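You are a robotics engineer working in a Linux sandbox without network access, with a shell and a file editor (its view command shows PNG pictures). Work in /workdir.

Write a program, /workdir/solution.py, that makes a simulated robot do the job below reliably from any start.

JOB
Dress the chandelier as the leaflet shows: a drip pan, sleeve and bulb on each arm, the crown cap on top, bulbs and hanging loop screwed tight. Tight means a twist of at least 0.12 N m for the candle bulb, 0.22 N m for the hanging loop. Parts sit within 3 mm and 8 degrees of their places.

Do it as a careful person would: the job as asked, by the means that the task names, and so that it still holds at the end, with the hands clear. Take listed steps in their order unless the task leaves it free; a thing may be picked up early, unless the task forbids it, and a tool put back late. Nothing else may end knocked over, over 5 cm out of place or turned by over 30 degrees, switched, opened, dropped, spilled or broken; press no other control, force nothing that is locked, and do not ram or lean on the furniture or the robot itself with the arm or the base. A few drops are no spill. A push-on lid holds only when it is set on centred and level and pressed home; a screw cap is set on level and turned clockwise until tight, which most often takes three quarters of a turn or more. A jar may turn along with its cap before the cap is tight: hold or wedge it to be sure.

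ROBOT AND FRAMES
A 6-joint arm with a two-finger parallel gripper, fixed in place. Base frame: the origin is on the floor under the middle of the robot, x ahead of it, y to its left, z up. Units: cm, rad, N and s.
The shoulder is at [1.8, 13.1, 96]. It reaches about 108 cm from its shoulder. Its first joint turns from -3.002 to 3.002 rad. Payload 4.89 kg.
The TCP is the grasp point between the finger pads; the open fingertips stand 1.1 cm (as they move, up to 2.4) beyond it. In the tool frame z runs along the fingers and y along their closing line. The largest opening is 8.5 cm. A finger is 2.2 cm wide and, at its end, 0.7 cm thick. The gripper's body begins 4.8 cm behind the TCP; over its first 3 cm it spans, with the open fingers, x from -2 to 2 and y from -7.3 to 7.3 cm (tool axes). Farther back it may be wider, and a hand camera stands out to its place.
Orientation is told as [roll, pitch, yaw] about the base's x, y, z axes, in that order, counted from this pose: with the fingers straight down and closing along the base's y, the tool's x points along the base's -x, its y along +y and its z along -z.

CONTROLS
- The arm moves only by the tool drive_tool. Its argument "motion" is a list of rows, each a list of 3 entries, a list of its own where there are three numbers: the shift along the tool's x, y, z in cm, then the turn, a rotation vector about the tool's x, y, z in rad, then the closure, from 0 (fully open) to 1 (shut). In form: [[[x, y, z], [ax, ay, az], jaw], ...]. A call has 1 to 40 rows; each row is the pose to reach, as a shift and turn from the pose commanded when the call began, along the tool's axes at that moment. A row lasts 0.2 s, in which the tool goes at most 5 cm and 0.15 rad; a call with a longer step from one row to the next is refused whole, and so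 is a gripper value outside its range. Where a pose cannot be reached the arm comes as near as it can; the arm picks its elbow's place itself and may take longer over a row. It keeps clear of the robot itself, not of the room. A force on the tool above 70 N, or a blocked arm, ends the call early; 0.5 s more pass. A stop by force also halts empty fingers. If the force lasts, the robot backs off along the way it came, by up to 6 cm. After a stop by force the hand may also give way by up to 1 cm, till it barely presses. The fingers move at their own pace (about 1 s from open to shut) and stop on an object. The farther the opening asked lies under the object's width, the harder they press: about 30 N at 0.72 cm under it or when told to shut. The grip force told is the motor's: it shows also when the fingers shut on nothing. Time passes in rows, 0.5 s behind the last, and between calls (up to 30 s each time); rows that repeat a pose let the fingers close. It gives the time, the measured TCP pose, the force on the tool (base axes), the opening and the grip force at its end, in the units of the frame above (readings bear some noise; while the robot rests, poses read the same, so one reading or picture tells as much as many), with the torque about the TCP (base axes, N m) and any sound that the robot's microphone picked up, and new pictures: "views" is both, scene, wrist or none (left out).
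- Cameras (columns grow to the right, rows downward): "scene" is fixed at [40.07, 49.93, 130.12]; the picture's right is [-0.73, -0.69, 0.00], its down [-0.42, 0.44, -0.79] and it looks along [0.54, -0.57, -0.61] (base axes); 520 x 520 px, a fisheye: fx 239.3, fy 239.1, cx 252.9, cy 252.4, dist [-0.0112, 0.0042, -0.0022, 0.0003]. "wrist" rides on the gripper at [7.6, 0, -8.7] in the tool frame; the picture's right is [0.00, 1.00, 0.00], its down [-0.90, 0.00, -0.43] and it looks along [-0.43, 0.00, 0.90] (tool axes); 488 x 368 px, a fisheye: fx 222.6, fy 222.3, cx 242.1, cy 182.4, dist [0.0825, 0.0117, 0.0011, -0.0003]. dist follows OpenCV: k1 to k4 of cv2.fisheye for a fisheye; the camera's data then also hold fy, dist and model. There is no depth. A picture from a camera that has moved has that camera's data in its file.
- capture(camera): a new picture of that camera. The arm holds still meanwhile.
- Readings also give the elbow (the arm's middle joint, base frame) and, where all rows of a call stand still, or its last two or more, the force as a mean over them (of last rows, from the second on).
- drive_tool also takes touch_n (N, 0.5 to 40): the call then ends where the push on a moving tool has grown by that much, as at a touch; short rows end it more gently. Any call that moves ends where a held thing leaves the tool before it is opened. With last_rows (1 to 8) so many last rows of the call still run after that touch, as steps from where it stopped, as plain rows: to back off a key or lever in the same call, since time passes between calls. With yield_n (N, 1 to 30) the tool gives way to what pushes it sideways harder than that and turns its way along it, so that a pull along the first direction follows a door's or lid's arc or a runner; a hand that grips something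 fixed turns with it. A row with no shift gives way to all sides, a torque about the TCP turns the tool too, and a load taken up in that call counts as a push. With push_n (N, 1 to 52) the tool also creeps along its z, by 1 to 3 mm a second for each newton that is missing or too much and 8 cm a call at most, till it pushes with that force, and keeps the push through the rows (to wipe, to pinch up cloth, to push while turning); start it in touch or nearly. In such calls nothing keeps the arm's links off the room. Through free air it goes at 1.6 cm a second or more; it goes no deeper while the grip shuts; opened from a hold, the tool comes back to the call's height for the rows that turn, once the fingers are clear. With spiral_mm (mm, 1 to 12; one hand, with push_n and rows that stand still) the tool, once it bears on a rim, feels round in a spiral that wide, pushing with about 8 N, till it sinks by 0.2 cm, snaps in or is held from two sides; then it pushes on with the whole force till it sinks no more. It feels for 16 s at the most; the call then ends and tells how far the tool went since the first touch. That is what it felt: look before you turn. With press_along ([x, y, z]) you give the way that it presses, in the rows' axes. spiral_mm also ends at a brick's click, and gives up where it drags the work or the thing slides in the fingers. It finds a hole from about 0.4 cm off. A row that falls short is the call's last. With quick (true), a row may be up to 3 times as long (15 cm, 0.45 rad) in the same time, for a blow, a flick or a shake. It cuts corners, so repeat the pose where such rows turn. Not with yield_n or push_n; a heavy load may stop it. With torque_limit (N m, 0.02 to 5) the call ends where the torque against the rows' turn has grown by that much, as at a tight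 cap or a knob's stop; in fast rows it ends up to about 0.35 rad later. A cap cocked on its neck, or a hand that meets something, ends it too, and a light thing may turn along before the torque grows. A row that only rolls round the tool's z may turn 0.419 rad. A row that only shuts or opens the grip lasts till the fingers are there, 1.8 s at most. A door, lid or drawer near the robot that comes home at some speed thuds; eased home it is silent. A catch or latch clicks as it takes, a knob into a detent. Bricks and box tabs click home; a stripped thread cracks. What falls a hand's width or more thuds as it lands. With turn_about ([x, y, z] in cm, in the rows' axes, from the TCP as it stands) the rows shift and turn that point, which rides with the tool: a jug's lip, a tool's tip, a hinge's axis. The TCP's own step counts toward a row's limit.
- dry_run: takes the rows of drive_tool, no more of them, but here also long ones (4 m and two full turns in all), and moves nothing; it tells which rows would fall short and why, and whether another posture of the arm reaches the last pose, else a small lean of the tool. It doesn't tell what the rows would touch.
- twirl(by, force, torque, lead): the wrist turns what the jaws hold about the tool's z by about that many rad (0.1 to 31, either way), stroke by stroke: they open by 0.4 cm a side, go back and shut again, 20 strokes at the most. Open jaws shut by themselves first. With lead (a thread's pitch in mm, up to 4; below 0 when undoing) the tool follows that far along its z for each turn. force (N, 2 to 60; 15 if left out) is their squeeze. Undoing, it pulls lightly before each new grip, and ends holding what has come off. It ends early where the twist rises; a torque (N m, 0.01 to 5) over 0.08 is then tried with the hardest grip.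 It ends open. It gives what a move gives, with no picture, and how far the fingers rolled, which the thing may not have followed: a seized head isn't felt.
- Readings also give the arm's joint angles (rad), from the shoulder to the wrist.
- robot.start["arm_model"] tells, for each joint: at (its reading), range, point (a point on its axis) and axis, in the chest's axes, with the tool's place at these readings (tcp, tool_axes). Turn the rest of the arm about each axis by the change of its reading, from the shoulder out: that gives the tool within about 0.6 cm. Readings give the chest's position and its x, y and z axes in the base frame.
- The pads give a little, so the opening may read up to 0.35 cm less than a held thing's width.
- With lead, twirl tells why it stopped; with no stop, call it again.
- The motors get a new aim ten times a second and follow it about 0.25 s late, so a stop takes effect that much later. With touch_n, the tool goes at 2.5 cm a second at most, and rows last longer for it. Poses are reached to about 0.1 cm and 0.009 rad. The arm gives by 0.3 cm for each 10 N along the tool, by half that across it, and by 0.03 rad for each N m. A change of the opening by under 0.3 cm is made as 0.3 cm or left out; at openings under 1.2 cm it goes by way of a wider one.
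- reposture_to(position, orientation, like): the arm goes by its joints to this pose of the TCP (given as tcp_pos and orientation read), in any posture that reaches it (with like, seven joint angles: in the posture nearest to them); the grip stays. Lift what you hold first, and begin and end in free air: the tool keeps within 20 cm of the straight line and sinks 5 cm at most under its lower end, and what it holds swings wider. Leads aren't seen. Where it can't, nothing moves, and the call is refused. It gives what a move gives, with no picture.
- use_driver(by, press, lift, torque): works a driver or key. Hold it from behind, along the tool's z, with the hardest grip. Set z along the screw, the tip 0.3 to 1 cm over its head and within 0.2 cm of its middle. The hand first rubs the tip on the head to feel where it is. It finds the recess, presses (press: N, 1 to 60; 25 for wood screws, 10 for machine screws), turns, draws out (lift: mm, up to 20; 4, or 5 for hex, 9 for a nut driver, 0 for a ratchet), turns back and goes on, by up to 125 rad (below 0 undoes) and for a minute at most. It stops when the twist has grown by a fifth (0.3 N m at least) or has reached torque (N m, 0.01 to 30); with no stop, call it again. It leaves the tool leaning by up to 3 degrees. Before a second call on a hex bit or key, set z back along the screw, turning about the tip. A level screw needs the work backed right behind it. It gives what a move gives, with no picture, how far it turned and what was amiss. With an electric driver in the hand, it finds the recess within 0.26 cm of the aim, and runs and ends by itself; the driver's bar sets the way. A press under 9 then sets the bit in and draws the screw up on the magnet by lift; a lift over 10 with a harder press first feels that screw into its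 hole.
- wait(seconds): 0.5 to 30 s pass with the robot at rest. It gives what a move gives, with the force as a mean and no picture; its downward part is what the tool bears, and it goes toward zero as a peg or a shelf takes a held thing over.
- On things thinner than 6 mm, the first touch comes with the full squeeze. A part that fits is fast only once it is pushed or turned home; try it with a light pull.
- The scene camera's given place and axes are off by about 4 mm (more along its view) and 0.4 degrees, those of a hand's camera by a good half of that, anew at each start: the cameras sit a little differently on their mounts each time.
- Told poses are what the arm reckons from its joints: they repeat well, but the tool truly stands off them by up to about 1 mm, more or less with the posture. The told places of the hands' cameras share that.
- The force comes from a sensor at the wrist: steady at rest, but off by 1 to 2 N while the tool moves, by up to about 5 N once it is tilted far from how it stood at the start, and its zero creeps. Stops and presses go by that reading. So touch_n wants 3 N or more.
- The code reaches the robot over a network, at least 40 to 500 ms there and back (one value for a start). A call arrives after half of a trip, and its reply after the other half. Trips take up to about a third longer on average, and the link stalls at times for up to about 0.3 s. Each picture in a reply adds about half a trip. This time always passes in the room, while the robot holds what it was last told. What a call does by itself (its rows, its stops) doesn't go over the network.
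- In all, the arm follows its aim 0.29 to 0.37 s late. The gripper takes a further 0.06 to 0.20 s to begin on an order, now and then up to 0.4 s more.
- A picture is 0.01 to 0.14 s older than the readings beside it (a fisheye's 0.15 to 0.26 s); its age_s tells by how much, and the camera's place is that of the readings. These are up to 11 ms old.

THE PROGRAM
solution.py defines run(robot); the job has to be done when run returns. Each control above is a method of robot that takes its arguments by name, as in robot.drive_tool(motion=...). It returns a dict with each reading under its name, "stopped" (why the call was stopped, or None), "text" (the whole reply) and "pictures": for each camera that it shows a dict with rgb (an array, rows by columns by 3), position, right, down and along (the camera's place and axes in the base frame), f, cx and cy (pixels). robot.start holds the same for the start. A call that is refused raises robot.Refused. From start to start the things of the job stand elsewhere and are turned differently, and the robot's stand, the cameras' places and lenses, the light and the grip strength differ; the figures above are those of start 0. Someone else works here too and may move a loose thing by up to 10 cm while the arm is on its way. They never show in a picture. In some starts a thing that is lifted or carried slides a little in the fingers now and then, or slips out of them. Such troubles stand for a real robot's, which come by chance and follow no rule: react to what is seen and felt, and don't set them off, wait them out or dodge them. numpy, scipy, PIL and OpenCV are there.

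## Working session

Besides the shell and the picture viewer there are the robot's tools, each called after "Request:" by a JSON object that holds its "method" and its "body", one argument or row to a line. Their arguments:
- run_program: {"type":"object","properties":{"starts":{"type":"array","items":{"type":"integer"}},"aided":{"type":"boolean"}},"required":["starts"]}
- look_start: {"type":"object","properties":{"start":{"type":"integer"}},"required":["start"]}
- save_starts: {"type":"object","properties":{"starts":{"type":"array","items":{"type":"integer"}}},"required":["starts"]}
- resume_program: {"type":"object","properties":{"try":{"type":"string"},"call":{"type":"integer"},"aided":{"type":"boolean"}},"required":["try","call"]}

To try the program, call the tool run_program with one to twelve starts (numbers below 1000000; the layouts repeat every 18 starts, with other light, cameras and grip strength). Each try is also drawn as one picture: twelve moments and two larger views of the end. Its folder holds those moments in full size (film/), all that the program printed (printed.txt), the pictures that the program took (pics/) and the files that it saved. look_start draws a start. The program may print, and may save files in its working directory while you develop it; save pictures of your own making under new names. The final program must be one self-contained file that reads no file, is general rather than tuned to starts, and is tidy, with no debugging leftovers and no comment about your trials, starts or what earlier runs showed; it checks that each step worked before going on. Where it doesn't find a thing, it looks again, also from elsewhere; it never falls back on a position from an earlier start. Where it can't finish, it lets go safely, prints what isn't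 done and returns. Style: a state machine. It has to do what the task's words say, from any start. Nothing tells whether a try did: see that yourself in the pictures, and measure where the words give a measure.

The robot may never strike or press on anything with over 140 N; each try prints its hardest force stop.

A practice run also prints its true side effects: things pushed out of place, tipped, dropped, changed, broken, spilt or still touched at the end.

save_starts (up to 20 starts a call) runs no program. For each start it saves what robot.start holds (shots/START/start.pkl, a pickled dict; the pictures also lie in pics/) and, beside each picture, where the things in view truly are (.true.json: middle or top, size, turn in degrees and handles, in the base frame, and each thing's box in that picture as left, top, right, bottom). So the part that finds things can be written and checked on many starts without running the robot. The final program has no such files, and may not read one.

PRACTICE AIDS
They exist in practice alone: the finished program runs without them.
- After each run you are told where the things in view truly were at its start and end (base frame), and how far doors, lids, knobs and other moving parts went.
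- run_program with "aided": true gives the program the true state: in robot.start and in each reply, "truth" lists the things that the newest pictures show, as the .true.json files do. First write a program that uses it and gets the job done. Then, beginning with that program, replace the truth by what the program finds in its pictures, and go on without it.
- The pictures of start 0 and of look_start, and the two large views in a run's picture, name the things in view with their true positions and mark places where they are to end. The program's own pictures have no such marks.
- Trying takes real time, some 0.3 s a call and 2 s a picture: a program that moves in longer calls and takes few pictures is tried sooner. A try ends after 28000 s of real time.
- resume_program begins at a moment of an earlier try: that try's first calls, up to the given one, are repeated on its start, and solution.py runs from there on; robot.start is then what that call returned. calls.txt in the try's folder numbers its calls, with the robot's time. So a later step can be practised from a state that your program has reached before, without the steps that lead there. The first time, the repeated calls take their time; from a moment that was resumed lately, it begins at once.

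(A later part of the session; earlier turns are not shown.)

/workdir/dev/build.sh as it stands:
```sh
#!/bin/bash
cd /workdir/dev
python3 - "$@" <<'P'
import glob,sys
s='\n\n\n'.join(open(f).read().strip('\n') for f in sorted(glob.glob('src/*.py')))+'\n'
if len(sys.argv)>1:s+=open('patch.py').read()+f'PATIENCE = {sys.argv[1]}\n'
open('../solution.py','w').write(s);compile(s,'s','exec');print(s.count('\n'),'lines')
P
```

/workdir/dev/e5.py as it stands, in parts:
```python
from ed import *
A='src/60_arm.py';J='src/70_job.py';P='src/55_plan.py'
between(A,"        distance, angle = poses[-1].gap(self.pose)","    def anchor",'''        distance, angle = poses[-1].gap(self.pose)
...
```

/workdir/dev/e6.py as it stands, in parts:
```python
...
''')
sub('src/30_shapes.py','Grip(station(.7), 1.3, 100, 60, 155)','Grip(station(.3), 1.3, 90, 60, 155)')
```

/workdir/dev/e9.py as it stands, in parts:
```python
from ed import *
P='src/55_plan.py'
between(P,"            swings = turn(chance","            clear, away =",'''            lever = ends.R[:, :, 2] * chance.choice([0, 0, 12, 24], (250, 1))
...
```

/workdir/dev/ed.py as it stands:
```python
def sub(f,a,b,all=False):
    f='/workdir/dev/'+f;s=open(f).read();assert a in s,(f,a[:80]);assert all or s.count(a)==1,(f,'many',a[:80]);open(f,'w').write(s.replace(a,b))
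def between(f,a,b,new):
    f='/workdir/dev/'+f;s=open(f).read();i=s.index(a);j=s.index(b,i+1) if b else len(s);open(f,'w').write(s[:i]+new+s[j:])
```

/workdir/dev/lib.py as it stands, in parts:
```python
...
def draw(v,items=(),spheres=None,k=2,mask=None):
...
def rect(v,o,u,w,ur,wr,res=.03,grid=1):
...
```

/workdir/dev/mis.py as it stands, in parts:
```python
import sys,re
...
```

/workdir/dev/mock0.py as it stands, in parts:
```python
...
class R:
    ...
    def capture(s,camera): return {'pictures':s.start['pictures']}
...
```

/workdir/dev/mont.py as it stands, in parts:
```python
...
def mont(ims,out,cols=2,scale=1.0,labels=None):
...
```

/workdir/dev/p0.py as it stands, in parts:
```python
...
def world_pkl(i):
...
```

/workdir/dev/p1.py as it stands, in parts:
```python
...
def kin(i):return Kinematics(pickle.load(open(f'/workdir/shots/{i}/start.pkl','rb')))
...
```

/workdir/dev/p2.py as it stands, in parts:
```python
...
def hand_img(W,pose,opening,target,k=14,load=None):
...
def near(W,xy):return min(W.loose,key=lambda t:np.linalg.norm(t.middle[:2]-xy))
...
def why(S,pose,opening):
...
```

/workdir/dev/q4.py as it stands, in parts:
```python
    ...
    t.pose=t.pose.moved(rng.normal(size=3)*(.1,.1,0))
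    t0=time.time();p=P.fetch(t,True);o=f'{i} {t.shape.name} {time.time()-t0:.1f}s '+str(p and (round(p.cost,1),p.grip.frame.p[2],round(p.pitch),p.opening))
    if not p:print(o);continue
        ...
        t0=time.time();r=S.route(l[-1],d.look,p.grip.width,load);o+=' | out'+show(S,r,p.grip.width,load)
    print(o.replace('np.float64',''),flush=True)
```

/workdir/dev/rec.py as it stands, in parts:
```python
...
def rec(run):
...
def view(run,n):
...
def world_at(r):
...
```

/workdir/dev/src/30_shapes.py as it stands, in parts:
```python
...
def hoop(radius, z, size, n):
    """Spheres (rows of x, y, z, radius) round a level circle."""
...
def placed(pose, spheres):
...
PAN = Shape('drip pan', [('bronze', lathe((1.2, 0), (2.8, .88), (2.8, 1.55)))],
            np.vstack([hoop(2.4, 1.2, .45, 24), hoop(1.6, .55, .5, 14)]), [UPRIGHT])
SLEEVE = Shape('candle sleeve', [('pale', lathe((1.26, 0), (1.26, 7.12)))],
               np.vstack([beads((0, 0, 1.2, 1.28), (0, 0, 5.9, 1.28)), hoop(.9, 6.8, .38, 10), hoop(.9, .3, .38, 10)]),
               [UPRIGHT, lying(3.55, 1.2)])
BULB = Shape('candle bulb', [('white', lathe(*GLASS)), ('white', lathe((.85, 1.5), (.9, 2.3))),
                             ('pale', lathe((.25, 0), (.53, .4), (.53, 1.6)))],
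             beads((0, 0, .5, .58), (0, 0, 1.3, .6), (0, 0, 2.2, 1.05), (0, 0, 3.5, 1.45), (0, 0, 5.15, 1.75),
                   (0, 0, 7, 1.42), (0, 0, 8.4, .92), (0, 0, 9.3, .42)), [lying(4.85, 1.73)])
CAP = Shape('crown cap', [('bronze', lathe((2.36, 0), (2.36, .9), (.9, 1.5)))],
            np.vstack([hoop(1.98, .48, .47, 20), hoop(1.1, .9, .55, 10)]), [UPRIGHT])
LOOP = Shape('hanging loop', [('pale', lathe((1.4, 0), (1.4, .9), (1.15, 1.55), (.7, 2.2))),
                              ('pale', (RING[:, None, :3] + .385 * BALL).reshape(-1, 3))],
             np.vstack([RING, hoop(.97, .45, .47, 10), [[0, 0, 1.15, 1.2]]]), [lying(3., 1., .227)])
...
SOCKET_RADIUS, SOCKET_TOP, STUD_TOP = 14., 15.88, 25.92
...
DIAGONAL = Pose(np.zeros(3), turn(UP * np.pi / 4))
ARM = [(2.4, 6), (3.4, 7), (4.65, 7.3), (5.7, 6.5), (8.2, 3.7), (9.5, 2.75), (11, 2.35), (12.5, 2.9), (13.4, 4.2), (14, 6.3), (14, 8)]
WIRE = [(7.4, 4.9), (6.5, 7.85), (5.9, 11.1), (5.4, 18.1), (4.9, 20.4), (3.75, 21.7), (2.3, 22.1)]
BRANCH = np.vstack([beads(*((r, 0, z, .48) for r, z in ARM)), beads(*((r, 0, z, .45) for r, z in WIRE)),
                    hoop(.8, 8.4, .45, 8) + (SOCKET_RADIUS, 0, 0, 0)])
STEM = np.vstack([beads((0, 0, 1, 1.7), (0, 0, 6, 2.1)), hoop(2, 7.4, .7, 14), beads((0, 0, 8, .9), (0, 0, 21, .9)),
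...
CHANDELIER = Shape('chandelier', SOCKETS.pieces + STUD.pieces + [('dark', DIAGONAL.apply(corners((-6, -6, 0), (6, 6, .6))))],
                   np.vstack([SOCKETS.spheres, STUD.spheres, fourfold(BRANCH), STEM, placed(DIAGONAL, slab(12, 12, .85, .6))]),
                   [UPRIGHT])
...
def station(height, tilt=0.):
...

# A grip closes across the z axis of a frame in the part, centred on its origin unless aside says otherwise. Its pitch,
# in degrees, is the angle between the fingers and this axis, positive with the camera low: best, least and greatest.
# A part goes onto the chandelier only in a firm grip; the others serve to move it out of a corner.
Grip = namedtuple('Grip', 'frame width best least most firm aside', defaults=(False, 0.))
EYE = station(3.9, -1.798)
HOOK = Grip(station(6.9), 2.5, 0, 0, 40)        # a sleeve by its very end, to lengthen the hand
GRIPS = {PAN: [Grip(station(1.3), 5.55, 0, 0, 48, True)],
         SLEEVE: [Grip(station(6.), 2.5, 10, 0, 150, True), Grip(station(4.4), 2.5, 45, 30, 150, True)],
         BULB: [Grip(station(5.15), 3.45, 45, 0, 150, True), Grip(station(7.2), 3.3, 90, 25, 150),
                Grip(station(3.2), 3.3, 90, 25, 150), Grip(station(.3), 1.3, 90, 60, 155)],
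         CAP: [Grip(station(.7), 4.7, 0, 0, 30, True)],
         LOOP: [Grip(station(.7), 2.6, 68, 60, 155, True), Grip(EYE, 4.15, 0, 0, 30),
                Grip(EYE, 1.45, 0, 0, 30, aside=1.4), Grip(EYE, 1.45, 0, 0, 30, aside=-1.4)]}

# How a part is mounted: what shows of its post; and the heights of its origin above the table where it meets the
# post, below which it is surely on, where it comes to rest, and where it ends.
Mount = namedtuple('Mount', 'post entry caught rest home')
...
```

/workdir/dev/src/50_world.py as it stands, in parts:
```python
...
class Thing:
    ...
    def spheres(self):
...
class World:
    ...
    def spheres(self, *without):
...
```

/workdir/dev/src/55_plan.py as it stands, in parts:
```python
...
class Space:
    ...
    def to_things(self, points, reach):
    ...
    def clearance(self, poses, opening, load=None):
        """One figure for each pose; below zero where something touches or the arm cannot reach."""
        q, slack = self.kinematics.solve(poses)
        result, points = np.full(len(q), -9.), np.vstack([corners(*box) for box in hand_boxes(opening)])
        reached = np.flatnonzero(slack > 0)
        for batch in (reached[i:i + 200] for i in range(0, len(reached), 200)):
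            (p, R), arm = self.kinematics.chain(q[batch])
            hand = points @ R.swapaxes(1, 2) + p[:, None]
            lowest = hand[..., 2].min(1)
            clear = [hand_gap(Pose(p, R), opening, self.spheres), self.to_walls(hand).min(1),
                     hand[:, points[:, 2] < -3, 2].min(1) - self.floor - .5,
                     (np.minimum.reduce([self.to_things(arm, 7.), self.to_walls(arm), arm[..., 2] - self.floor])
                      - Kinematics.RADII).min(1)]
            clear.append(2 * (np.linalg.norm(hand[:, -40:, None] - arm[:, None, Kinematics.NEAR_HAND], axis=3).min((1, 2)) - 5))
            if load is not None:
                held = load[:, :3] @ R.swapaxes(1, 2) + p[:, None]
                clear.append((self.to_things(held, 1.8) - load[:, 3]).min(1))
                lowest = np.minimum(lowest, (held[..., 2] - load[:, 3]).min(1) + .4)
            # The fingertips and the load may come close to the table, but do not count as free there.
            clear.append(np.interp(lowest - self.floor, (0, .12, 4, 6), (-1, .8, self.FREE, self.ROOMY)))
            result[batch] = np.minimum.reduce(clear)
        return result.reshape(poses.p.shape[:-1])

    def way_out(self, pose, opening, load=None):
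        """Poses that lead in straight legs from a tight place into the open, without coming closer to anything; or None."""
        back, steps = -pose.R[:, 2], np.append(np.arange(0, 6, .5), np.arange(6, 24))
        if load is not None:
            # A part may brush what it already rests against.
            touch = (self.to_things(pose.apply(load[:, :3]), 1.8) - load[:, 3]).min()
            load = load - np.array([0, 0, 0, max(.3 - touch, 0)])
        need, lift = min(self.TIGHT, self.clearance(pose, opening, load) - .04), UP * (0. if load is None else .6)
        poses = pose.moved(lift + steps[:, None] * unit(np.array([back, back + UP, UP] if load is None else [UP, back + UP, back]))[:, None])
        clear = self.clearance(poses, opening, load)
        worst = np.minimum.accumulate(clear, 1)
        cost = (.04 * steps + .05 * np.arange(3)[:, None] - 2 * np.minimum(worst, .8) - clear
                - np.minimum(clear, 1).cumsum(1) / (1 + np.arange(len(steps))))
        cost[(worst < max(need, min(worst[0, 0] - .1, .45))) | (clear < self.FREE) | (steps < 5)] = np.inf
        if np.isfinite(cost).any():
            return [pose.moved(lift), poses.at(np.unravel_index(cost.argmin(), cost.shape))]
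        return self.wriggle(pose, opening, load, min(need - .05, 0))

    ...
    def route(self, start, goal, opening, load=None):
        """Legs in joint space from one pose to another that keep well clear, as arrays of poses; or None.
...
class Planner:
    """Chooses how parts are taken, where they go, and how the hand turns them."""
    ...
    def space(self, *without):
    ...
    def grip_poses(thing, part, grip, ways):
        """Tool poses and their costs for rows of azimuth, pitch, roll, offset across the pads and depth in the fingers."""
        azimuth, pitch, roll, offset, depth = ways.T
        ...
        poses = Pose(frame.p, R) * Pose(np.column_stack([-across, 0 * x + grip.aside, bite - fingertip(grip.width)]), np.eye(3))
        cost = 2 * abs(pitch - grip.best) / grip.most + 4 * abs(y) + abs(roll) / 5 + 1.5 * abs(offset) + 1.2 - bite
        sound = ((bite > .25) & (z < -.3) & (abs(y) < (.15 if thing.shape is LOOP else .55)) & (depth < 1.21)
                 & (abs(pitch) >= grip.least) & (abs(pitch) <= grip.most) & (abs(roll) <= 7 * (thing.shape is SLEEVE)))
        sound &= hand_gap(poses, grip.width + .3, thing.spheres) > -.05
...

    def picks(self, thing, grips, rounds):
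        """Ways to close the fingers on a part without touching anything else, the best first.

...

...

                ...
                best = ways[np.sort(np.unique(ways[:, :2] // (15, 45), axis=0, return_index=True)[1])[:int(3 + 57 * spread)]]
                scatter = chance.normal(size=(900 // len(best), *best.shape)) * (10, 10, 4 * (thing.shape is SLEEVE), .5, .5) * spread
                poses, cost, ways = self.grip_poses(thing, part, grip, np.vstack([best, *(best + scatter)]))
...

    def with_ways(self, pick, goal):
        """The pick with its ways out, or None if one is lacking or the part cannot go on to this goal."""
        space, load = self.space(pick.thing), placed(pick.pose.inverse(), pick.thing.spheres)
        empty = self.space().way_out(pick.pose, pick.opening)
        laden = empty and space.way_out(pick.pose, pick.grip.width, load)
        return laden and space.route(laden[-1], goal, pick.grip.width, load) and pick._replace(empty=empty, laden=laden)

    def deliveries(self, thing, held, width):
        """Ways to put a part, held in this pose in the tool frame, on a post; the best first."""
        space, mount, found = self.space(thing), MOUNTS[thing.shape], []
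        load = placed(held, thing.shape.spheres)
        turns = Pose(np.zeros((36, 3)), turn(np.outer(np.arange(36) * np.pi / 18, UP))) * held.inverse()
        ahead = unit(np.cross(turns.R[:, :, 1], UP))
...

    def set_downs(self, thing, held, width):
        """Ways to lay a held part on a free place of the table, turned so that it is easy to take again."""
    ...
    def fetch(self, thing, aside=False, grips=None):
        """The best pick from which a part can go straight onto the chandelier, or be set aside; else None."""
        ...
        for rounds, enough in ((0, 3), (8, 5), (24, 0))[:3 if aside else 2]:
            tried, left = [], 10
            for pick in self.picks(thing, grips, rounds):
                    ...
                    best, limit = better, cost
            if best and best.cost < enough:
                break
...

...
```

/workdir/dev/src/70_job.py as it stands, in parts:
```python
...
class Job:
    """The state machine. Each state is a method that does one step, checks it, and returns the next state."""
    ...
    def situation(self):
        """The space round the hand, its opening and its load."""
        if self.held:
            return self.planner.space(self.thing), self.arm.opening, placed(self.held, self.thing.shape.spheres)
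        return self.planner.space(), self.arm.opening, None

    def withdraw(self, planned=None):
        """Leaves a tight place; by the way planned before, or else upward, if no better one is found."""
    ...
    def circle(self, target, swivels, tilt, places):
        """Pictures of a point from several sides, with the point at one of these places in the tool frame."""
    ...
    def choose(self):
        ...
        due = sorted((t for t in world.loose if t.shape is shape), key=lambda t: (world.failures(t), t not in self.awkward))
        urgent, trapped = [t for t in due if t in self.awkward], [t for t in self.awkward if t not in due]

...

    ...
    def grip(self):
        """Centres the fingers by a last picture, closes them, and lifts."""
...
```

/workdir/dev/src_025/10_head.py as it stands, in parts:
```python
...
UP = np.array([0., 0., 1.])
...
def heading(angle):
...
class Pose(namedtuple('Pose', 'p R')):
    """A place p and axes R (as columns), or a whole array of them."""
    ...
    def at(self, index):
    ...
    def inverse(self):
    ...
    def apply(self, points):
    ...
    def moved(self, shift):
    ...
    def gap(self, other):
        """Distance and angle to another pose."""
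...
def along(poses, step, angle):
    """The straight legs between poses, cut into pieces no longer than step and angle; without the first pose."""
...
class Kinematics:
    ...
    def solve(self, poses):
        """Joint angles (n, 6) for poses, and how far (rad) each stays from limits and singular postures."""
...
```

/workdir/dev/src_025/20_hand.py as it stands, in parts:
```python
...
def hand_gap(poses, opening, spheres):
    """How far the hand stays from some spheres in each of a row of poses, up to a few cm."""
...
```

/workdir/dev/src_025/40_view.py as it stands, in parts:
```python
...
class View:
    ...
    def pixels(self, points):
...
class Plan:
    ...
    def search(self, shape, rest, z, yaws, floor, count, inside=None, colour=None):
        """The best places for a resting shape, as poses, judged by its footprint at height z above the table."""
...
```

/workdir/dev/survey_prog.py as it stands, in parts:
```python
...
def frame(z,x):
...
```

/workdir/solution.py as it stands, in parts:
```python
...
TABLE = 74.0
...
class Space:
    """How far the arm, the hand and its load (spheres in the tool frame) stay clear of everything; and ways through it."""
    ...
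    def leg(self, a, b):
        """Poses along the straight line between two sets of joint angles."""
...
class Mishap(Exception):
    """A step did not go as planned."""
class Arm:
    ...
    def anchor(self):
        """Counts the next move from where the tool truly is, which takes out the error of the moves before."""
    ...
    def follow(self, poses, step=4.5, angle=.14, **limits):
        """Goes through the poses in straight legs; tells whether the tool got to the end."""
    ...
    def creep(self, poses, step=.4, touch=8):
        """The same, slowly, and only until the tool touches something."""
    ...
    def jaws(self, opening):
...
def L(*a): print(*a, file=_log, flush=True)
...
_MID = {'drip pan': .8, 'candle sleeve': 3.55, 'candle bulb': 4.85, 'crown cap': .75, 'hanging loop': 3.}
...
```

```bash
cd /workdir/dev; python3 mis.py 026_start51 9 [0,1]; grep -n "^!!\|pick aside.*\|^== survey" ../runs/026_start51/log.txt | sed 's/  */ /g' | cut -c1-130 | head -50
```

```text
--- 026_start51 mishap 0 line 58
 near pic18 loop match 0.79 seen 0.81 at [48.29 -56.48 75.] moved [0. -0.12 -0.] [-0. -0. -0.3] T[48.2, -56.4, 75.0] -111.0 103 d=[-0.09 0.08 0.]
 #52 n23 touch_ [46.86 -55.89 76.72] e [0.02 -0.11 0.] [5 -1 -2] F [-0.1 -0.1 -0.2] w 5.98 0.0 
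== grip call 52 clock 184.4 loop fitted 0 
 near pic19 loop match 0.77 seen 0.79 at [48.21 -56.45 75.] moved [-0.09 0.01 -0.] [-0. -0. -0.6] T[48.2, -56.4, 75.0] -111.0 103 d=[-0.01 0.05 0.]
 #54 n3 touch_ [46.79 -55.72 76.74] e [0.02 0.01 0.02] [-6 2 1] F [0.2 -0.2 -0.5] w 5.98 0.1 
 #55 n3 [46.79 -55.73 76.74] e [0.02 0. 0.02] [-6 2 1] F [-0.2 -0.5 -0.2] w 4.03 17.2 
 #56 n21 touch_ [47.53 -54.46 77.33] e [2.81 -1.62 -4.32] [-35 -34 70] F [-2. -1.8 -0.4] w 4.0 1.9 row 5: the held thing left the tool; the commanded
 #57 n3 [47.54 -54.45 77.33] e [0.01 0.01 0.] [2 -1 2] F [-0.4 -0.4 -0.4] w 5.8 0.0 
 #58 n17 touch_ [45.49 -53.26 83.87] e [0.05 -0. -0.03] [2 -1 2] F [-0.4 -0.2 -0.8] w 5.8 0.1 
!! MISHAP grip Mishap('stopped in row 5: the held thing left the tool; the commanded pose is now the measured one')
--- 026_start51 mishap 1 line 92
 #85 n7 [45.6 -54.11 85.66] e [0.14 0.06 0.07] [0 0 -1] F [0.4 -0.3 -0.1] w 2.16 0.1 
 near pic30 loop match 0.85 seen 0.86 at [49.13 -55.66 75.] moved [0.09 -0.01 0.] [0. -0. -0.5] T[48.9, -55.6, 75.0] -145.0 103 d=[-0.23 0.06 -0.]
 #87 n26 touch_ [47.26 -55.66 76.86] e [-0.05 -0.03 -0.02] [0 0 -1] F [-0.1 0.1 0.4] w 2.16 0.1 
== grip call 87 clock 304.1 loop fitted 0 
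 near pic31 loop match 0.78 seen 0.66 at [49.11 -55.65 75.] moved [-0.02 0.01 -0.] [0. 0. 0.] T[49.0, -55.6, 75.0] -145.0 103 d=[-0.11 0.05 0.]
 #89 n3 [47.26 -55.65 76.87] e [-0.05 -0.02 -0.01] [0 0 -1] F [-0.1 0.1 0.5] w 1.44 17.8 
 #90 n22 touch_ [48.52 -53.88 77.73] e [3.17 -3.42 -4.41] [-136 -51 -39] F [-1. -0.8 0.] w 0.79 0.0 row 7: the held thing left the tool; the commanded
 #91 n3 [48.52 -53.89 77.76] e [0. -0.01 0.03] [-3 0 0] F [-0.7 -1. 0.5] w 3.02 0.3 
 #92 n20 touch_ [46.35 -53.37 86.43] e [0.01 0.02 -0.02] [-3 0 0] F [-0.8 -0.8 0.1] w 3.02 0.1 
!! MISHAP grip Mishap('stopped in row 7: the held thing left the tool; the commanded pose is now the measured one')
1:== survey call 0 clock 0 fitted 0 
22: pick aside=True cost 4.1 h 0.3 w 1.3 pitch 112 open 2.0 at [ 67.47 -50.33 75.73]
44: pick aside=True cost 4.5 h 3.9 w 4.15 pitch -20 open 6.0 at [ 48.25 -56.37 74.99]
59:!! MISHAP grip Mishap('stopped in row 5: the held thing left the tool; the commanded pose is now the measured one')
61:== survey call 58 clock 198.2 hanging loop fitted 0 
80: pick aside=True cost 5.2 h 3.9 w 1.45 pitch 15 open 2.1 at [ 49. -55.64 74.99]
93:!! MISHAP grip Mishap('stopped in row 7: the held thing left the tool; the commanded pose is now the measured one')
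95:== survey call 92 clock 317.2 hanging loop fitted 0 
112: pick aside=True cost 1.2 h 3.2 w 3.3 pitch 90 open 5.1 at [ 43.69 -77.91 75.73]
134: pick aside=False cost 0.6 h 1.3 w 5.55 pitch 0 open 7.3 at [52.12 -4.85 74.96]
163: pick aside=False cost 1.6 h 1.3 w 5.55 pitch -10 open 7.3 at [40.36 -9.2 74.96]
192: pick aside=False cost 1.9 h 1.3 w 5.55 pitch 20 open 7.3 at [39.18 2.44 74.96]
221: pick aside=False cost 1.2 h 1.3 w 5.55 pitch 10 open 7.3 at [ 59.67 -63.52 74.96]
250: pick aside=False cost 0.2 h 6.0 w 2.5 pitch 10 open 4.3 at [60.67 -9.03 77.55]
281: pick aside=False cost 0.2 h 6.0 w 2.5 pitch 10 open 4.3 at [ 42.15 -21.65 77.55]
308: pick aside=False cost 0.2 h 6.0 w 2.5 pitch 10 open 4.3 at [ 49.97 -32.47 77.55]
336: pick aside=False cost 0.2 h 6.0 w 2.5 pitch 10 open 4.3 at [ 61.09 -30.08 78.82]
368: pick aside=False cost 0.4 h 5.15 w 3.45 pitch 50 open 5.2 at [ 58.85 -17.28 75.75]
484: pick aside=False cost 3.3 h 5.15 w 3.45 pitch 71 open 5.2 at [ 74.04 -50.17 75.73]
603: pick aside=False cost 3.0 h 5.15 w 3.45 pitch 33 open 4.2 at [ 41.06 -57.62 75.73]
695: pick aside=False cost 0.4 h 5.15 w 3.45 pitch 50 open 5.2 at [ 44.58 -48.16 75.75]
802: pick aside=False cost 2.5 h 0.7 w 4.7 pitch -20 open 6.5 at [ 50.43 -64.71 74.62]
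829:!! MISHAP choose Mishap('no hanging loop is within reach')
831:== survey call 680 clock 2647.3 hanging loop fitted 13 
845:!! MISHAP choose Mishap('no hanging loop is within reach')
847:== survey call 701 clock 2732.3 hanging loop fitted 13 
861:!! MISHAP choose Mishap('no hanging loop is within reach')
863:== survey call 722 clock 2811.6 hanging loop fitted 13 
877:!! MISHAP choose Mishap('no hanging loop is within reach')
879:== survey call 743 clock 2889.6 hanging loop fitted 13 
893:!! MISHAP choose Mishap('no hanging loop is within reach')
895:== survey call 764 clock 2964.8 hanging loop fitted 13 
911: pick aside=True cost 7.8 h 3.9 w 1.45 pitch 19 open 2.1 at [ 50.61 -54.74 75.7 ]
926: pick aside=True cost 8.0 h 3.9 w 1.45 pitch -20 open 2.1 at [ 51.27 -54.14 75.67]
938:!! MISHAP grip Mishap('the fingers missed the hanging loop')
```

```bash
cd /workdir/dev; cat > q7.py <<'E'
from rec import *
ims=[]
for run,n in (('026_start51',18),('026_start51',19),('026_start51',30),('026_start51',31)):
    v=view(run,n);W=world_at(v.r);t=[t for t in W.loose if t.shape is LOOP][0]
    sp=W.chandelier.spheres;sp=sp[(np.linalg.norm(sp[:,:3]-t.middle,axis=1)<7)&(sp[:,2]>75.2)]
    im=draw(v,[(LOOP,Pose(*v.r['fits'][0][2]),(0,0,255)),(CHANDELIER,W.chandelier.pose,(255,0,0))],sp,k=3.5);u=(v.pixels(t.middle)*3.5).astype(int)
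    ims.append(im[max(u[1]-260,0):,max(u[0]-270,0):][:480,:540]);print(W.chandelier.pose.inverse().apply(t.pose.apply(np.array([[0,0,0],[0,0,3.9]]))))
mont(ims,'m.png',2,1)
E
python3 q7.py
```

```text
[[ -9.133  -1.27    1.674]
 [-10.828   2.131   0.796]]
[[ -9.216  -1.357   1.673]
 [-10.894   2.052   0.796]]
[[-9.95  -1.545  1.674]
 [-9.251  2.19   0.796]]
[[-9.892 -1.614  1.674]
 [-9.161  2.115  0.796]]
```

View /workdir/dev/m.png

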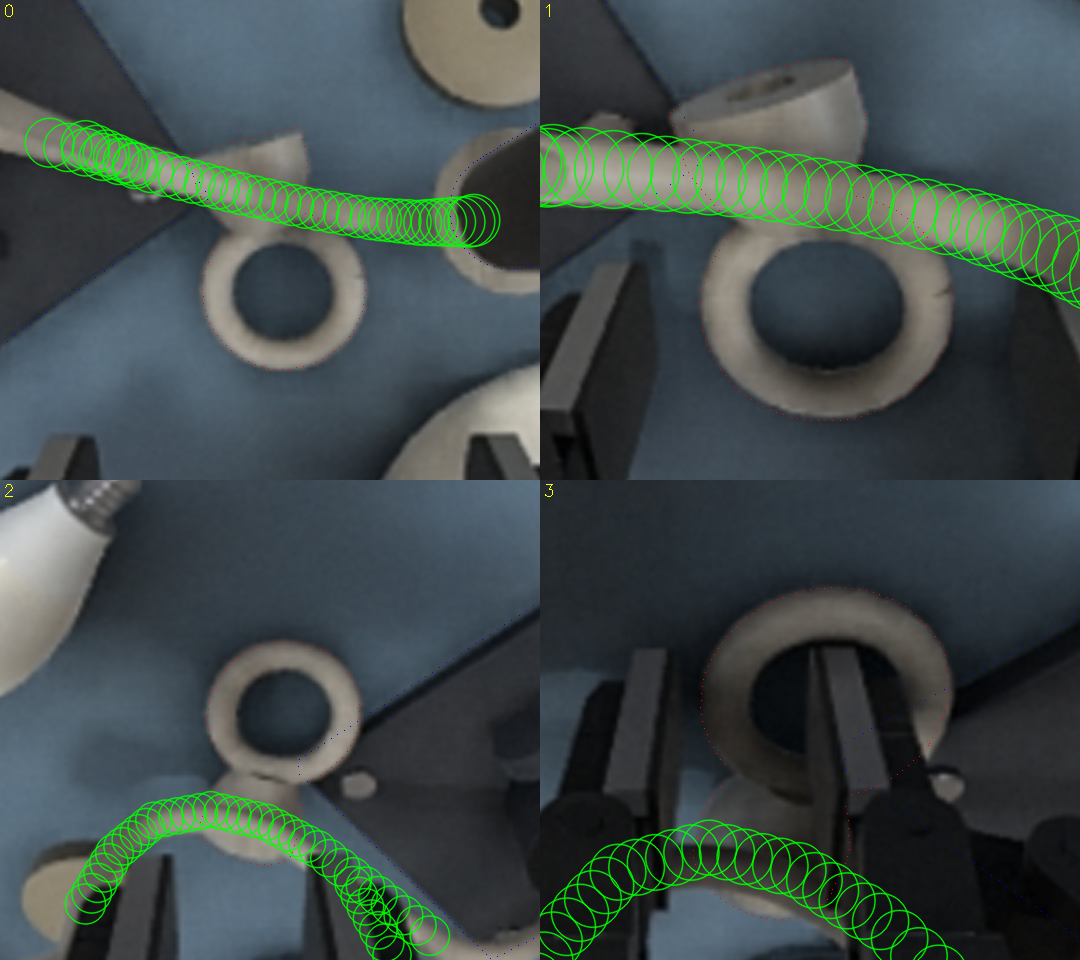

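```bash
cd /workdir/dev; python3 - <<'E'
from ed import *
f='src/55_plan.py'
sub(f,"                clear.append((self.to_things(held, 1.8) - load[:, 3]).min(1))\n","                gap = (self.to_things(held, 1.8) - load[:, 3]).min(1)\n                clear.append(np.interp(gap, (-.12, 0, self.FREE, 3), (-1, .45, self.FREE, 3)))\n")
sub(f,'''            touch = (self.to_things(pose.apply(load[:, :3]), 1.8) - load[:, 3]).min()
            load = load - np.array([0, 0, 0, max(.3 - touch, 0)])
''','''            load = np.column_stack([load[:, :3], np.minimum(load[:, 3], self.to_things(pose.apply(load[:, :3]), 1.8) - .04)])
''')
sub('src/30_shapes.py',"hoop(.8, 8.4, .45, 8) + (SOCKET_RADIUS, 0, 0, 0)])","hoop(.8, 8.4, .45, 8) + (SOCKET_RADIUS, 0, 0, 0), [[6.9, 0, .75, .58]]])")
sub('src/70_job.py',"urgent, trapped = [t for t in due if t in self.awkward], [t for t in self.awkward if t not in due]","urgent = [t for t in due if t in self.awkward]\n        trapped = [t for t in world.loose if t in self.awkward and t not in due]")
E
cat > q8.py <<'E'
from p2 import *
rng=np.random.default_rng(1)
for i,xy in eval(sys.argv[1]):
  for rep in range(3):
    W=world_pkl(i);t=near(W,xy);P=Planner(kin(i),W);W.chance=rng
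    t.pose=t.pose.moved(rng.normal(size=3)*(.07,.07,0))
    t0=time.time();p=P.fetch(t,True);print(f'{i} {t.shape.name} {time.time()-t0:.1f}s '+str(p and (round(p.cost,1),p.grip.frame.p[2],p.grip.aside,round(p.pitch),p.opening,len(p.laden),p.laden[-1].p-p.pose.p)).replace('np.float64',''),flush=True)
    if not p and rep==0:
        for g in GRIPS[t.shape]:
            ps=P.picks(t,[g],24);print('   ',g.frame.p[2],g.aside,len(ps),[(round(x.cost,1),round(x.pitch)) for x in ps[:3]])
E
./par.sh q8.py "[(15,(48,-56))]" "[(6,(69,-63)),(14,(92,-19))]"
```

```text
15 hanging loop 5.3s ((4.9), (3.9), 0.0, -13, 5.25, 6, array([-0.335,  5.609,  5.377]))
15 hanging loop 5.6s ((4.7), (3.9), 0.0, -15, 5.25, 8, array([-0.939,  4.304,  4.897]))
15 hanging loop 6.6s ((4.9), (3.9), 0.0, -13, 5.25, 9, array([-1.215,  4.894,  5.714]))
6 hanging loop 9.7s ((8.1), (0.7), 0.0, 100, 4.4, 1, array([1.604, 2.67 , 4.543]))
6 hanging loop 9.9s ((8.9), (0.7), 0.0, 99, 4.4, 2, array([2.371, 2.131, 5.005]))
6 hanging loop 11.2s ((8.6), (0.7), 0.0, 99, 4.4, 2, array([0.871, 3.561, 4.447]))
14 candle sleeve 7.5s ((7.1), (6.0), 0.0, -2, 3.2, 2, array([5.668, 1.992, 4.057]))
14 candle sleeve 7.2s ((6.3), (6.0), 0.0, -1, 3.6, 4, array([5.145, 1.27 , 3.801]))
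14 candle sleeve 9.5s ((6.8), (6.0), 0.0, -2, 3.2, 2, array([5.665, 1.752, 4.047]))
```

```bash
cd /workdir/dev; cat > q9.py <<'E'
from p2 import *
W=world_pkl(15);t=near(W,(48,-56));P=Planner(kin(15),W);p=P.fetch(t,True);C=W.chandelier.pose.inverse();held=p.pose.inverse()*t.pose;S=P.space(t)
print('start gaps',(S.to_things(t.spheres[:,:3],1.8)-t.spheres[:,3]).round(2))
for a in along([p.pose]+p.laden,.4,.05)[:22]:
    q=a*held;sp=placed(q,LOOP.spheres);g=S.to_things(sp[:,:3],1.8)-sp[:,3]
    print(C.apply(q.apply(UP*.45)).round(2),g.min().round(2),g.argmin(),(sp[:,2]-sp[:,3]).min().round(2))
for g in GRIPS[t.shape]:
    ps=P.picks(t,[g],24);print('   ',g.frame.p[2],g.aside,len(ps),[(round(x.cost,1),round(x.pitch)) for x in ps[:3]])
E
python3 q9.py | sed 's/np.float64//g'
```

```text
start gaps [ 1.6   1.87  2.15  2.42  2.67  2.9   3.09  3.23  3.33  3.39  3.41  3.4   3.33  3.03  2.72  2.4   2.1   1.82  1.6   1.44  1.28  1.17  0.95  0.77  0.63  0.52  0.45  0.49  0.64  0.85  1.08  1.32  0.64  0.23 -0.07 -0.25
  0.07  0.52  0.31  0.66  1.24  1.07 -0.43]
[-9.63 -0.96  1.51] -0.39 42 74.06
[-9.73 -0.98  1.44] -0.35 42 74.06
[-9.83 -1.    1.37] -0.33 42 73.99
[-9.93 -1.01  1.3 ] -0.3 42 73.92
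[-9.6  -1.02  1.47] -0.36 42 74.08
[-9.27 -1.03  1.63] -0.43 42 74.25
[-8.95 -1.04  1.8 ] -0.49 42 74.41
[-8.62 -1.05  1.96] -0.48 42 74.58
[-8.22 -1.11  2.21] -0.4 42 74.77
[-7.83 -1.16  2.46] -0.34 42 74.88
[-7.43 -1.2   2.71] -0.28 42 74.99
[-7.17 -1.01  2.77] -0.24 42 75.04
[-6.9  -0.82  2.84] -0.15 42 75.08
[-6.63 -0.63  2.91] -0.0 34 75.13
[-6.37 -0.44  2.98] 0.07 34 75.17
[-6.29 -0.14  2.93] 0.08 33 75.17
[-6.21  0.17  2.88] 0.14 33 75.17
[-6.14  0.47  2.84] 0.29 33 75.18
[-6.06  0.77  2.79] 0.38 40 75.18
[-6.17  1.01  3.03] 0.43 33 75.43
[-6.28  1.25  3.28] 0.43 33 75.68
[-6.38  1.5   3.53] 0.52 33 75.93
    0.7 0.0 0 []
    3.9 0.0 1971 [((4.7), -14), ((4.7), -14), ((4.7), -15)]
    3.9 1.4 1634 [((4.9), -5), ((4.9), -5), ((4.9), -5)]
    3.9 -1.4 1888 [((4.9), 5), ((4.9), 5), ((4.9), 5)]
```

```bash
cd /workdir/dev; cat > q10.py <<'E'
from rec import *
c=[]
for run in ('025_start33','026_start51','026_start50','026_start42','026_start48'):
    for n,r in enumerate(rec(run),1):
        if not r['things'] or r['state'] not in('approach','grip'):continue
        C=Pose(*r['things'][0][1]);cam=np.array(r['pic']['position']);al=np.array(r['pic']['along'])
        for k in range(4):
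            u=C.R@heading(k*np.pi/2);m=C.p+u*9.5+UP*3;d=m-cam;L=np.linalg.norm(d);nrm=np.cross(u,UP)
            if d@al/L>.8:c.append((abs(d@nrm)/L/L,run,n,u,C))
c.sort(key=lambda x:-x[0]);ims=[]
for s,run,n,u,C in c[:6]:
    v=view(run,n);im,f=rect(v,C.p,u,UP,(2,16),(0,9),.026)
    for r,z in ARM:cv2.circle(im,f(r,z),int(.48/.026),(0,255,0),1)
    ims.append(im)
mont(ims,'m.png',2,1,[f'{x[1]} {x[2]}' for x in c[:6]])
E
python3 q10.py
```

```text
(no output)
```

View /workdir/dev/m.png

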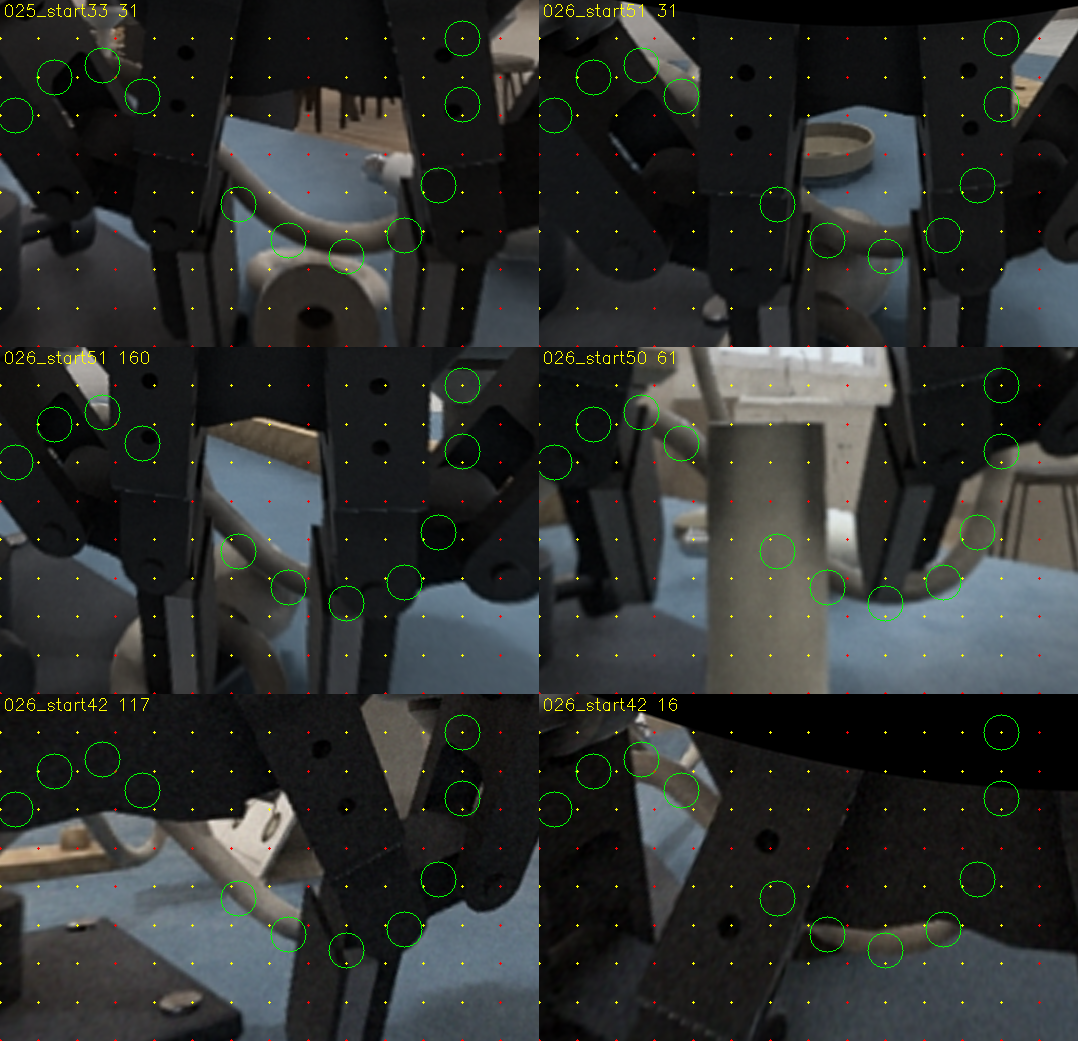

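```bash
cd /workdir/dev; python3 - <<'E'
from ed import *
f='src/30_shapes.py'
sub(f,"(5.7, 6.5), (8.2, 3.7), (9.5, 2.75), (11, 2.35), (12.5, 2.9), (13.4, 4.2)","(5.7, 6.55), (8.2, 4), (9.5, 3), (11, 2.6), (12.5, 3.05), (13.4, 4.2)")
E
cat > q11.py <<'E'
from p2 import *
W=world_pkl(15);t=near(W,(48,-56));P=Planner(kin(15),W);S=P.space(t);C=W.chandelier.pose.inverse()
for h in (.7,.3):
  g=Grip(station(h),2.6,68,60,165)
  ps=P.picks(t,[g],24);print('   ',h,len(ps),[(round(x.cost,1),round(x.pitch)) for x in ps[:3]])
  grid=np.array(list(itertools.product(range(0,360,5),range(-160,161,5),[0],[-.5,0,.5],[.4,.8,1.2])),float)
  poses,cost,ways=P.grip_poses(t,t.pose,g,grid);c=S.clearance(poses,3.3);
  for i in np.argsort(-c)[:2]:print(ways[i],c[i].round(2),why(S,poses.at(i),3.3),P.kinematics.solve(poses.at(i)))
  print(np.sort(hand_gap(poses,3.3,S.spheres))[-3:])
mont(hand_img(W,poses.at(c.argmax()),3.3,t.middle,k=20),'m.png',3,1)
E
python3 q11.py | sed 's/np.float64//g'
```

```text
    0.7 0 []
[  85.  -145.     0.     0.5    0.4] -0.31 hand -0.31 w3[3] -0.17 at [ -0.6 -14.   15.6] (array([[-0.976,  1.305,  0.423,  1.061,  1.909, -0.526]]), array([0.273]))
[  85.  -145.     0.     0.5    0.8] -0.31 hand -0.31 w3[3] -0.17 at [ -0.6 -14.   15.6] (array([[-0.976,  1.305,  0.423,  1.061,  1.909, -0.526]]), array([0.273]))
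[-0.307 -0.307 -0.307]
    0.3 478 [((8.0), 144), ((8.1), 145), ((8.2), 144)]
[  85.  -140.     0.     0.5    0.4] -0.06 hand -0.06 w3[3] 0.75 at [ -0.6 -14.   15.6] (array([[-0.986,  1.217,  0.58 ,  1.211,  1.87 , -0.559]]), array([0.43]))
[265.  140.    0.   -0.5   0.4] -0.06 hand -0.06 w3[3] 0.75 at [ -0.6 -14.   15.6] (array([[-0.986,  1.217,  0.58 ,  1.211,  1.87 ,  2.582]]), array([0.43]))
[-0.157 -0.057 -0.057]
```

View /workdir/dev/m.png

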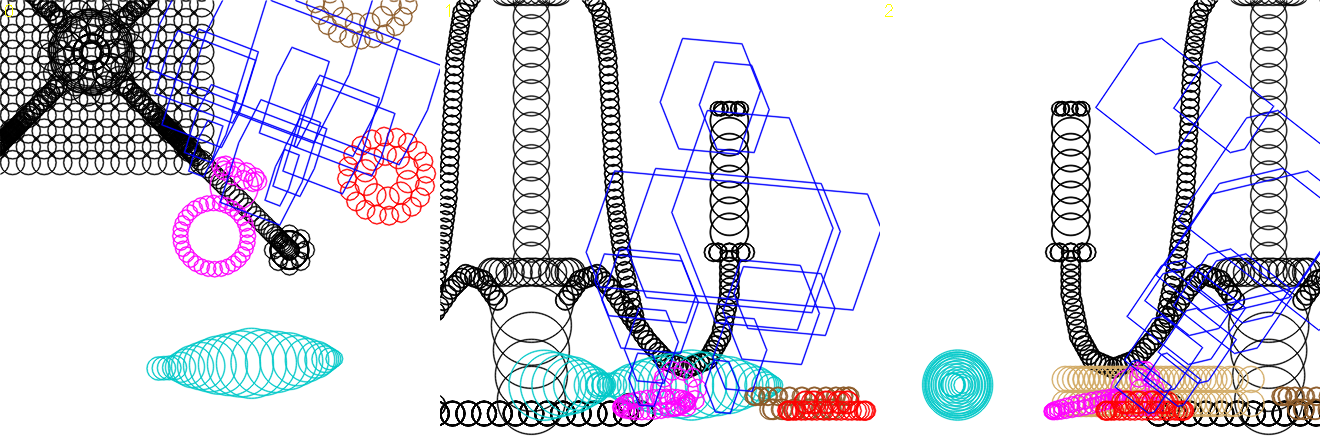

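```bash
cd /workdir/dev; python3 - <<'E'
from ed import *
f='src/30_shapes.py'
between(f,"# A grip closes across","# How a part is mounted",'''# A grip closes across the z axis of a frame in the part, centred on its origin unless aside says otherwise. Its pitch,
# in degrees, is the angle between the fingers and this axis, positive with the camera low: best, least and greatest.
# Skew is how many degrees the pads may be off parallel to it.
# A part goes onto the chandelier only in a firm grip; the others serve to move it out of a corner.
Grip = namedtuple('Grip', 'frame width best least most firm skew aside', defaults=(False, 0., 0.))
EYE = station(3.9, -1.798)
GRIPS = {PAN: [Grip(station(1.3), 5.55, 0, 0, 48, True)],
         SLEEVE: [Grip(station(6.), 2.5, 10, 0, 150, True, 7), Grip(station(4.4), 2.5, 45, 30, 150, True, 7)],
         BULB: [Grip(station(5.15), 3.45, 45, 0, 150, True), Grip(station(7.2), 3.3, 90, 25, 150),
                Grip(station(3.2), 3.3, 90, 25, 150), Grip(station(.3), 1.3, 90, 60, 155)],
         CAP: [Grip(station(.7), 4.7, 0, 0, 30, True)],
         LOOP: [Grip(station(.7), 2.6, 68, 60, 155, True), Grip(station(.3), 2.8, 110, 60, 160, skew=15),
                Grip(EYE, 4.15, 0, 0, 30), Grip(EYE, 1.45, 0, 0, 30, aside=1.4), Grip(EYE, 1.45, 0, 0, 30, aside=-1.4)]}
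HOOK = Grip(station(6.9), 2.5, 0, 0, 40)        # a sleeve by its very end, to lengthen the hand

''')
f='src/55_plan.py'
sub(f,"(abs(roll) <= 7 * (thing.shape is SLEEVE)))","(abs(roll) <= grip.skew))")
sub(f,"abs(roll) / 5 +","abs(roll) / max(.7 * grip.skew, 1) +")
sub(f,"(10, 10, 4 * (thing.shape is SLEEVE), .5, .5)","(10, 10, .6 * grip.skew, .5, .5)")
between(f,"    def with_ways","    def deliveries",'''    def with_ways(self, pick, goal):
        """The pick with its ways out, and dearer where the part brushes along something; None if it cannot get to the goal."""
        space, load = self.space(pick.thing), placed(pick.pose.inverse(), pick.thing.spheres)
        empty = self.space().way_out(pick.pose, pick.opening)
        laden = empty and space.way_out(pick.pose, pick.grip.width, load)
        if not laden or not space.route(laden[-1], goal, pick.grip.width, load):
            return None
        path = np.array([pose.apply(load[:, :3]) for pose in along([pick.pose] + laden, .3, .03)])
        brushes = ((space.to_things(path, 1.8) - load[:, 3]).min(1) < .1).sum()
        return pick._replace(cost=pick.cost + brushes * (.1 if pick.grip.firm else .3), empty=empty, laden=laden)

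''')
between(f,"            tried, left = [], 10","            if best and best.cost < enough",'''            tried = []
            for pick in self.picks(thing, grips, rounds):
                if pick.cost >= limit - .2:
                    break
                alike = [(pose, pitch) for grip, pose, pitch in tried if grip is pick.grip]
                if len(alike) > 9 // len(grips) + 1 or any(
                        np.dot(pick.pose.gap(pose), (.3, 1)) < .15 or abs(pick.pitch - pitch) < 5 for pose, pitch in alike):
                    continue
                held = pick.pose.inverse() * pick.part
                ends = self.set_downs(thing, held, pick.grip.width) if aside else self.deliveries(thing, held, pick.grip.width)
                cost = pick.cost + (ends[0].cost * (not aside) if ends else np.inf)
                whole = cost < limit and self.with_ways(pick._replace(cost=cost), ends[0].look)
                tried.append((pick.grip, pick.pose, np.nan if aside or cost < limit and not whole else pick.pitch))
                if whole and whole.cost < limit:
                    best, limit = whole, whole.cost
''')
E
./par.sh q8.py "[(15,(48,-56))]" "[(6,(69,-63)),(14,(92,-19))]"
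```

```text
15 hanging loop 55.5s ((7.7), (0.3), 0.0, 140, 4.6, 3, array([ 1.464, -6.81 ,  5.348]))
15 hanging loop 57.9s ((8.0), (0.3), 0.0, 144, 4.6, 2, array([ 3.984, -3.913,  6.158]))
15 hanging loop 57.1s ((7.4), (0.3), 0.0, 143, 4.6, 4, array([ 3.621, -3.469,  5.957]))
6 hanging loop 12.5s ((7.7), (0.3), 0.0, 99, 4.6, 1, array([0.668, 3.326, 4.808]))
6 hanging loop 12.1s ((8.0), (0.3), 0.0, 98, 4.6, 2, array([1.332, 2.054, 5.233]))
6 hanging loop 12.0s ((7.1), (0.3), 0.0, 98, 4.6, 1, array([1.895, 2.436, 4.994]))
14 candle sleeve 7.9s ((6.8), (6.0), 0.0, -2, 3.2, 2, array([5.507, 1.397, 3.939]))
14 candle sleeve 9.8s ((7.0), (6.0), 0.0, -2, 3.2, 2, array([5.638, 2.026, 4.216]))
14 candle sleeve 7.5s ((6.8), (6.0), 0.0, -2, 3.2, 1, array([6.908, 2.266, 3.489]))
```

```bash
cd /workdir/dev; cat > slips.py <<'E'
import glob,re,sys
for f in sorted(glob.glob('/workdir/runs/*/log.txt')):
    if f.split('/')[-2][:3]<sys.argv[1]:continue
    st=''
    for l in open(f):
        if l.startswith('=='):st=' '.join(l.split()[1:2]+l.split()[6:8])
        if l.startswith('   #') and 'held thing left' in l:print(f.split('/')[-2],st,re.search(r'\[[^]]*\]',l).group(0))
        if 'SOUND' in l or 'slipped' in l or 'LEANT' in l:print(f.split('/')[-2],st,l.strip()[:100])
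E
python3 slips.py 020
```

```text
021_start13 carry drip pan [85.39 33.41 86.14]
021_start9 insert candle bulb [68.38 49.04 98.51]
024_start0 grip candle bulb [ 54.02 -13.36  86.  ]
024_start0 carry candle bulb [50.98 -2.78 85.07]
024_start0 carry crown cap [ 63.85 -31.99  98.25]
024_start17 grip drip pan [ 80.63 -25.9   80.31]
024_start8 grip hanging loop [ 68.9  -32.14  78.81]
025_start24 finish hanging loop LEANT ] the forearm leant on something, up to 65 N chest position: [-0.02, 0 [-0.916, 1.332, 0.0, 0.
025_start24 finish hanging loop LEANT ] the forearm leant on something, up to 12 N chest position: [0.0, -0. [-0.916, 1.326, 0.0, 0.
025_start24 finish hanging loop LEANT ] the forearm leant on something, up to 12 N chest position: [0.01, 0. [-0.915, 1.325, 0.0, 0.
025_start31 grip candle bulb [ 57.26 -14.86  80.62]
025_start31 carry drip pan [56.49 40.59 93.82]
026_start42 grip candle bulb [ 52.26 -85.62  77.89]
026_start42 grip candle bulb [ 52.56 -85.73  78.54]
026_start51 grip hanging loop [ 47.53 -54.46  77.33]
026_start51 grip hanging loop [ 48.52 -53.88  77.73]
```

```bash
cd /workdir/dev; python3 - <<'E'
from ed import *
f='src/70_job.py'
sub(f,'''            if self.held:
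                self.arm.creep([self.arm.aim.moved(UP * (TABLE - self.arm.aim.p[2]))], .5, 7)
''','''            if self.held:
                below = self.arm.aim.moved(-UP * np.arange(0, 80, .5)[:, None])
                barred = self.planner.space(self.thing).clearance(below, self.arm.opening) < Space.TIGHT
                self.arm.creep([below.at(max(barred.argmax() - 1, 0))], .5, 7)
''')
E
cat > patch2.py <<'E'
_rng = np.random.default_rng(int(time.time() * 1e6) % 99991)
_carry, _survey = Job.carry, Job.survey
def carry(self):
    _S['drops'] = _S.get('drops', 0)
    if not self.aside and _S['drops'] < 9 and _rng.random() < {PAN: .5, SLEEVE: .2, BULB: .2, CAP: .7, LOOP: .6}[self.thing.shape]:
        ends = self.planner.deliveries(self.thing, self.held, self.pick.grip.width); space, opening, load = self.situation(); self.arm.anchor()
        legs = ends and space.route(self.arm.aim, ends[0].look, opening, load)
        if legs:
            poses = [leg.at(i) for leg in legs for i in range(1, len(leg.p))]; self.arm.follow(poses[:_rng.integers(1, len(poses) + 1)][::-2][::-1])
            L('DROP', self.thing.shape.name, self.arm.pose.p, 'tilt', np.degrees(np.arccos((self.arm.pose * self.held).R[2, 2])).round()); self.arm.jaws(opening + .8); _S['drops'] += 1; self.venture = None
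            raise Mishap('dropped')
    return _carry(self)
def survey(self):
    r = _survey(self); _S['rep'] = rep = self.robot.capture(camera='scene') if False else _S['rep']
    for t in _S['truth'] or []:
        if t['name'] in _MID:
            c = [(np.linalg.norm(x.pose.apply(UP * _MID[x.shape.name]) - t['centre']), x) for x in self.world.loose + self.world.fitted if x.shape.name == t['name']]
            d = min([x[0] for x in c] + [99]); odd = min(abs(t['tilt'] - a) for a in {'candle sleeve': (0, 90, 180), 'candle bulb': (0, 90), 'hanging loop': (0, 103)}.get(t['name'], (0,))) > 6
            if d > .6 or odd: L('ODD', t['name'], t['centre'], t['tilt'], f'd {d:.1f} pic', _S['pic'])
    return r
def embrace(self):
    self.thing.slack = False
    return self.choose
Job.carry, Job.survey, Job.embrace = carry, survey, embrace
E
./build.sh 14; cat patch2.py >> ../solution.py
python3 -c "
import pickle;r=pickle.load(open('/workdir/runs/026_start47/rec.pkl','rb'));print(len(r[12]['truth']),r[12]['truth'][0])"
```

```text
1658 lines
15 {'name': 'drip pan', 'centre': [45.4, -2.1, 74.8], 'size': [5.6, 5.6, 1.6], 'yaw': 32.0, 'tilt': 0, 'foot_top_z': [74.0, 75.6]}
```

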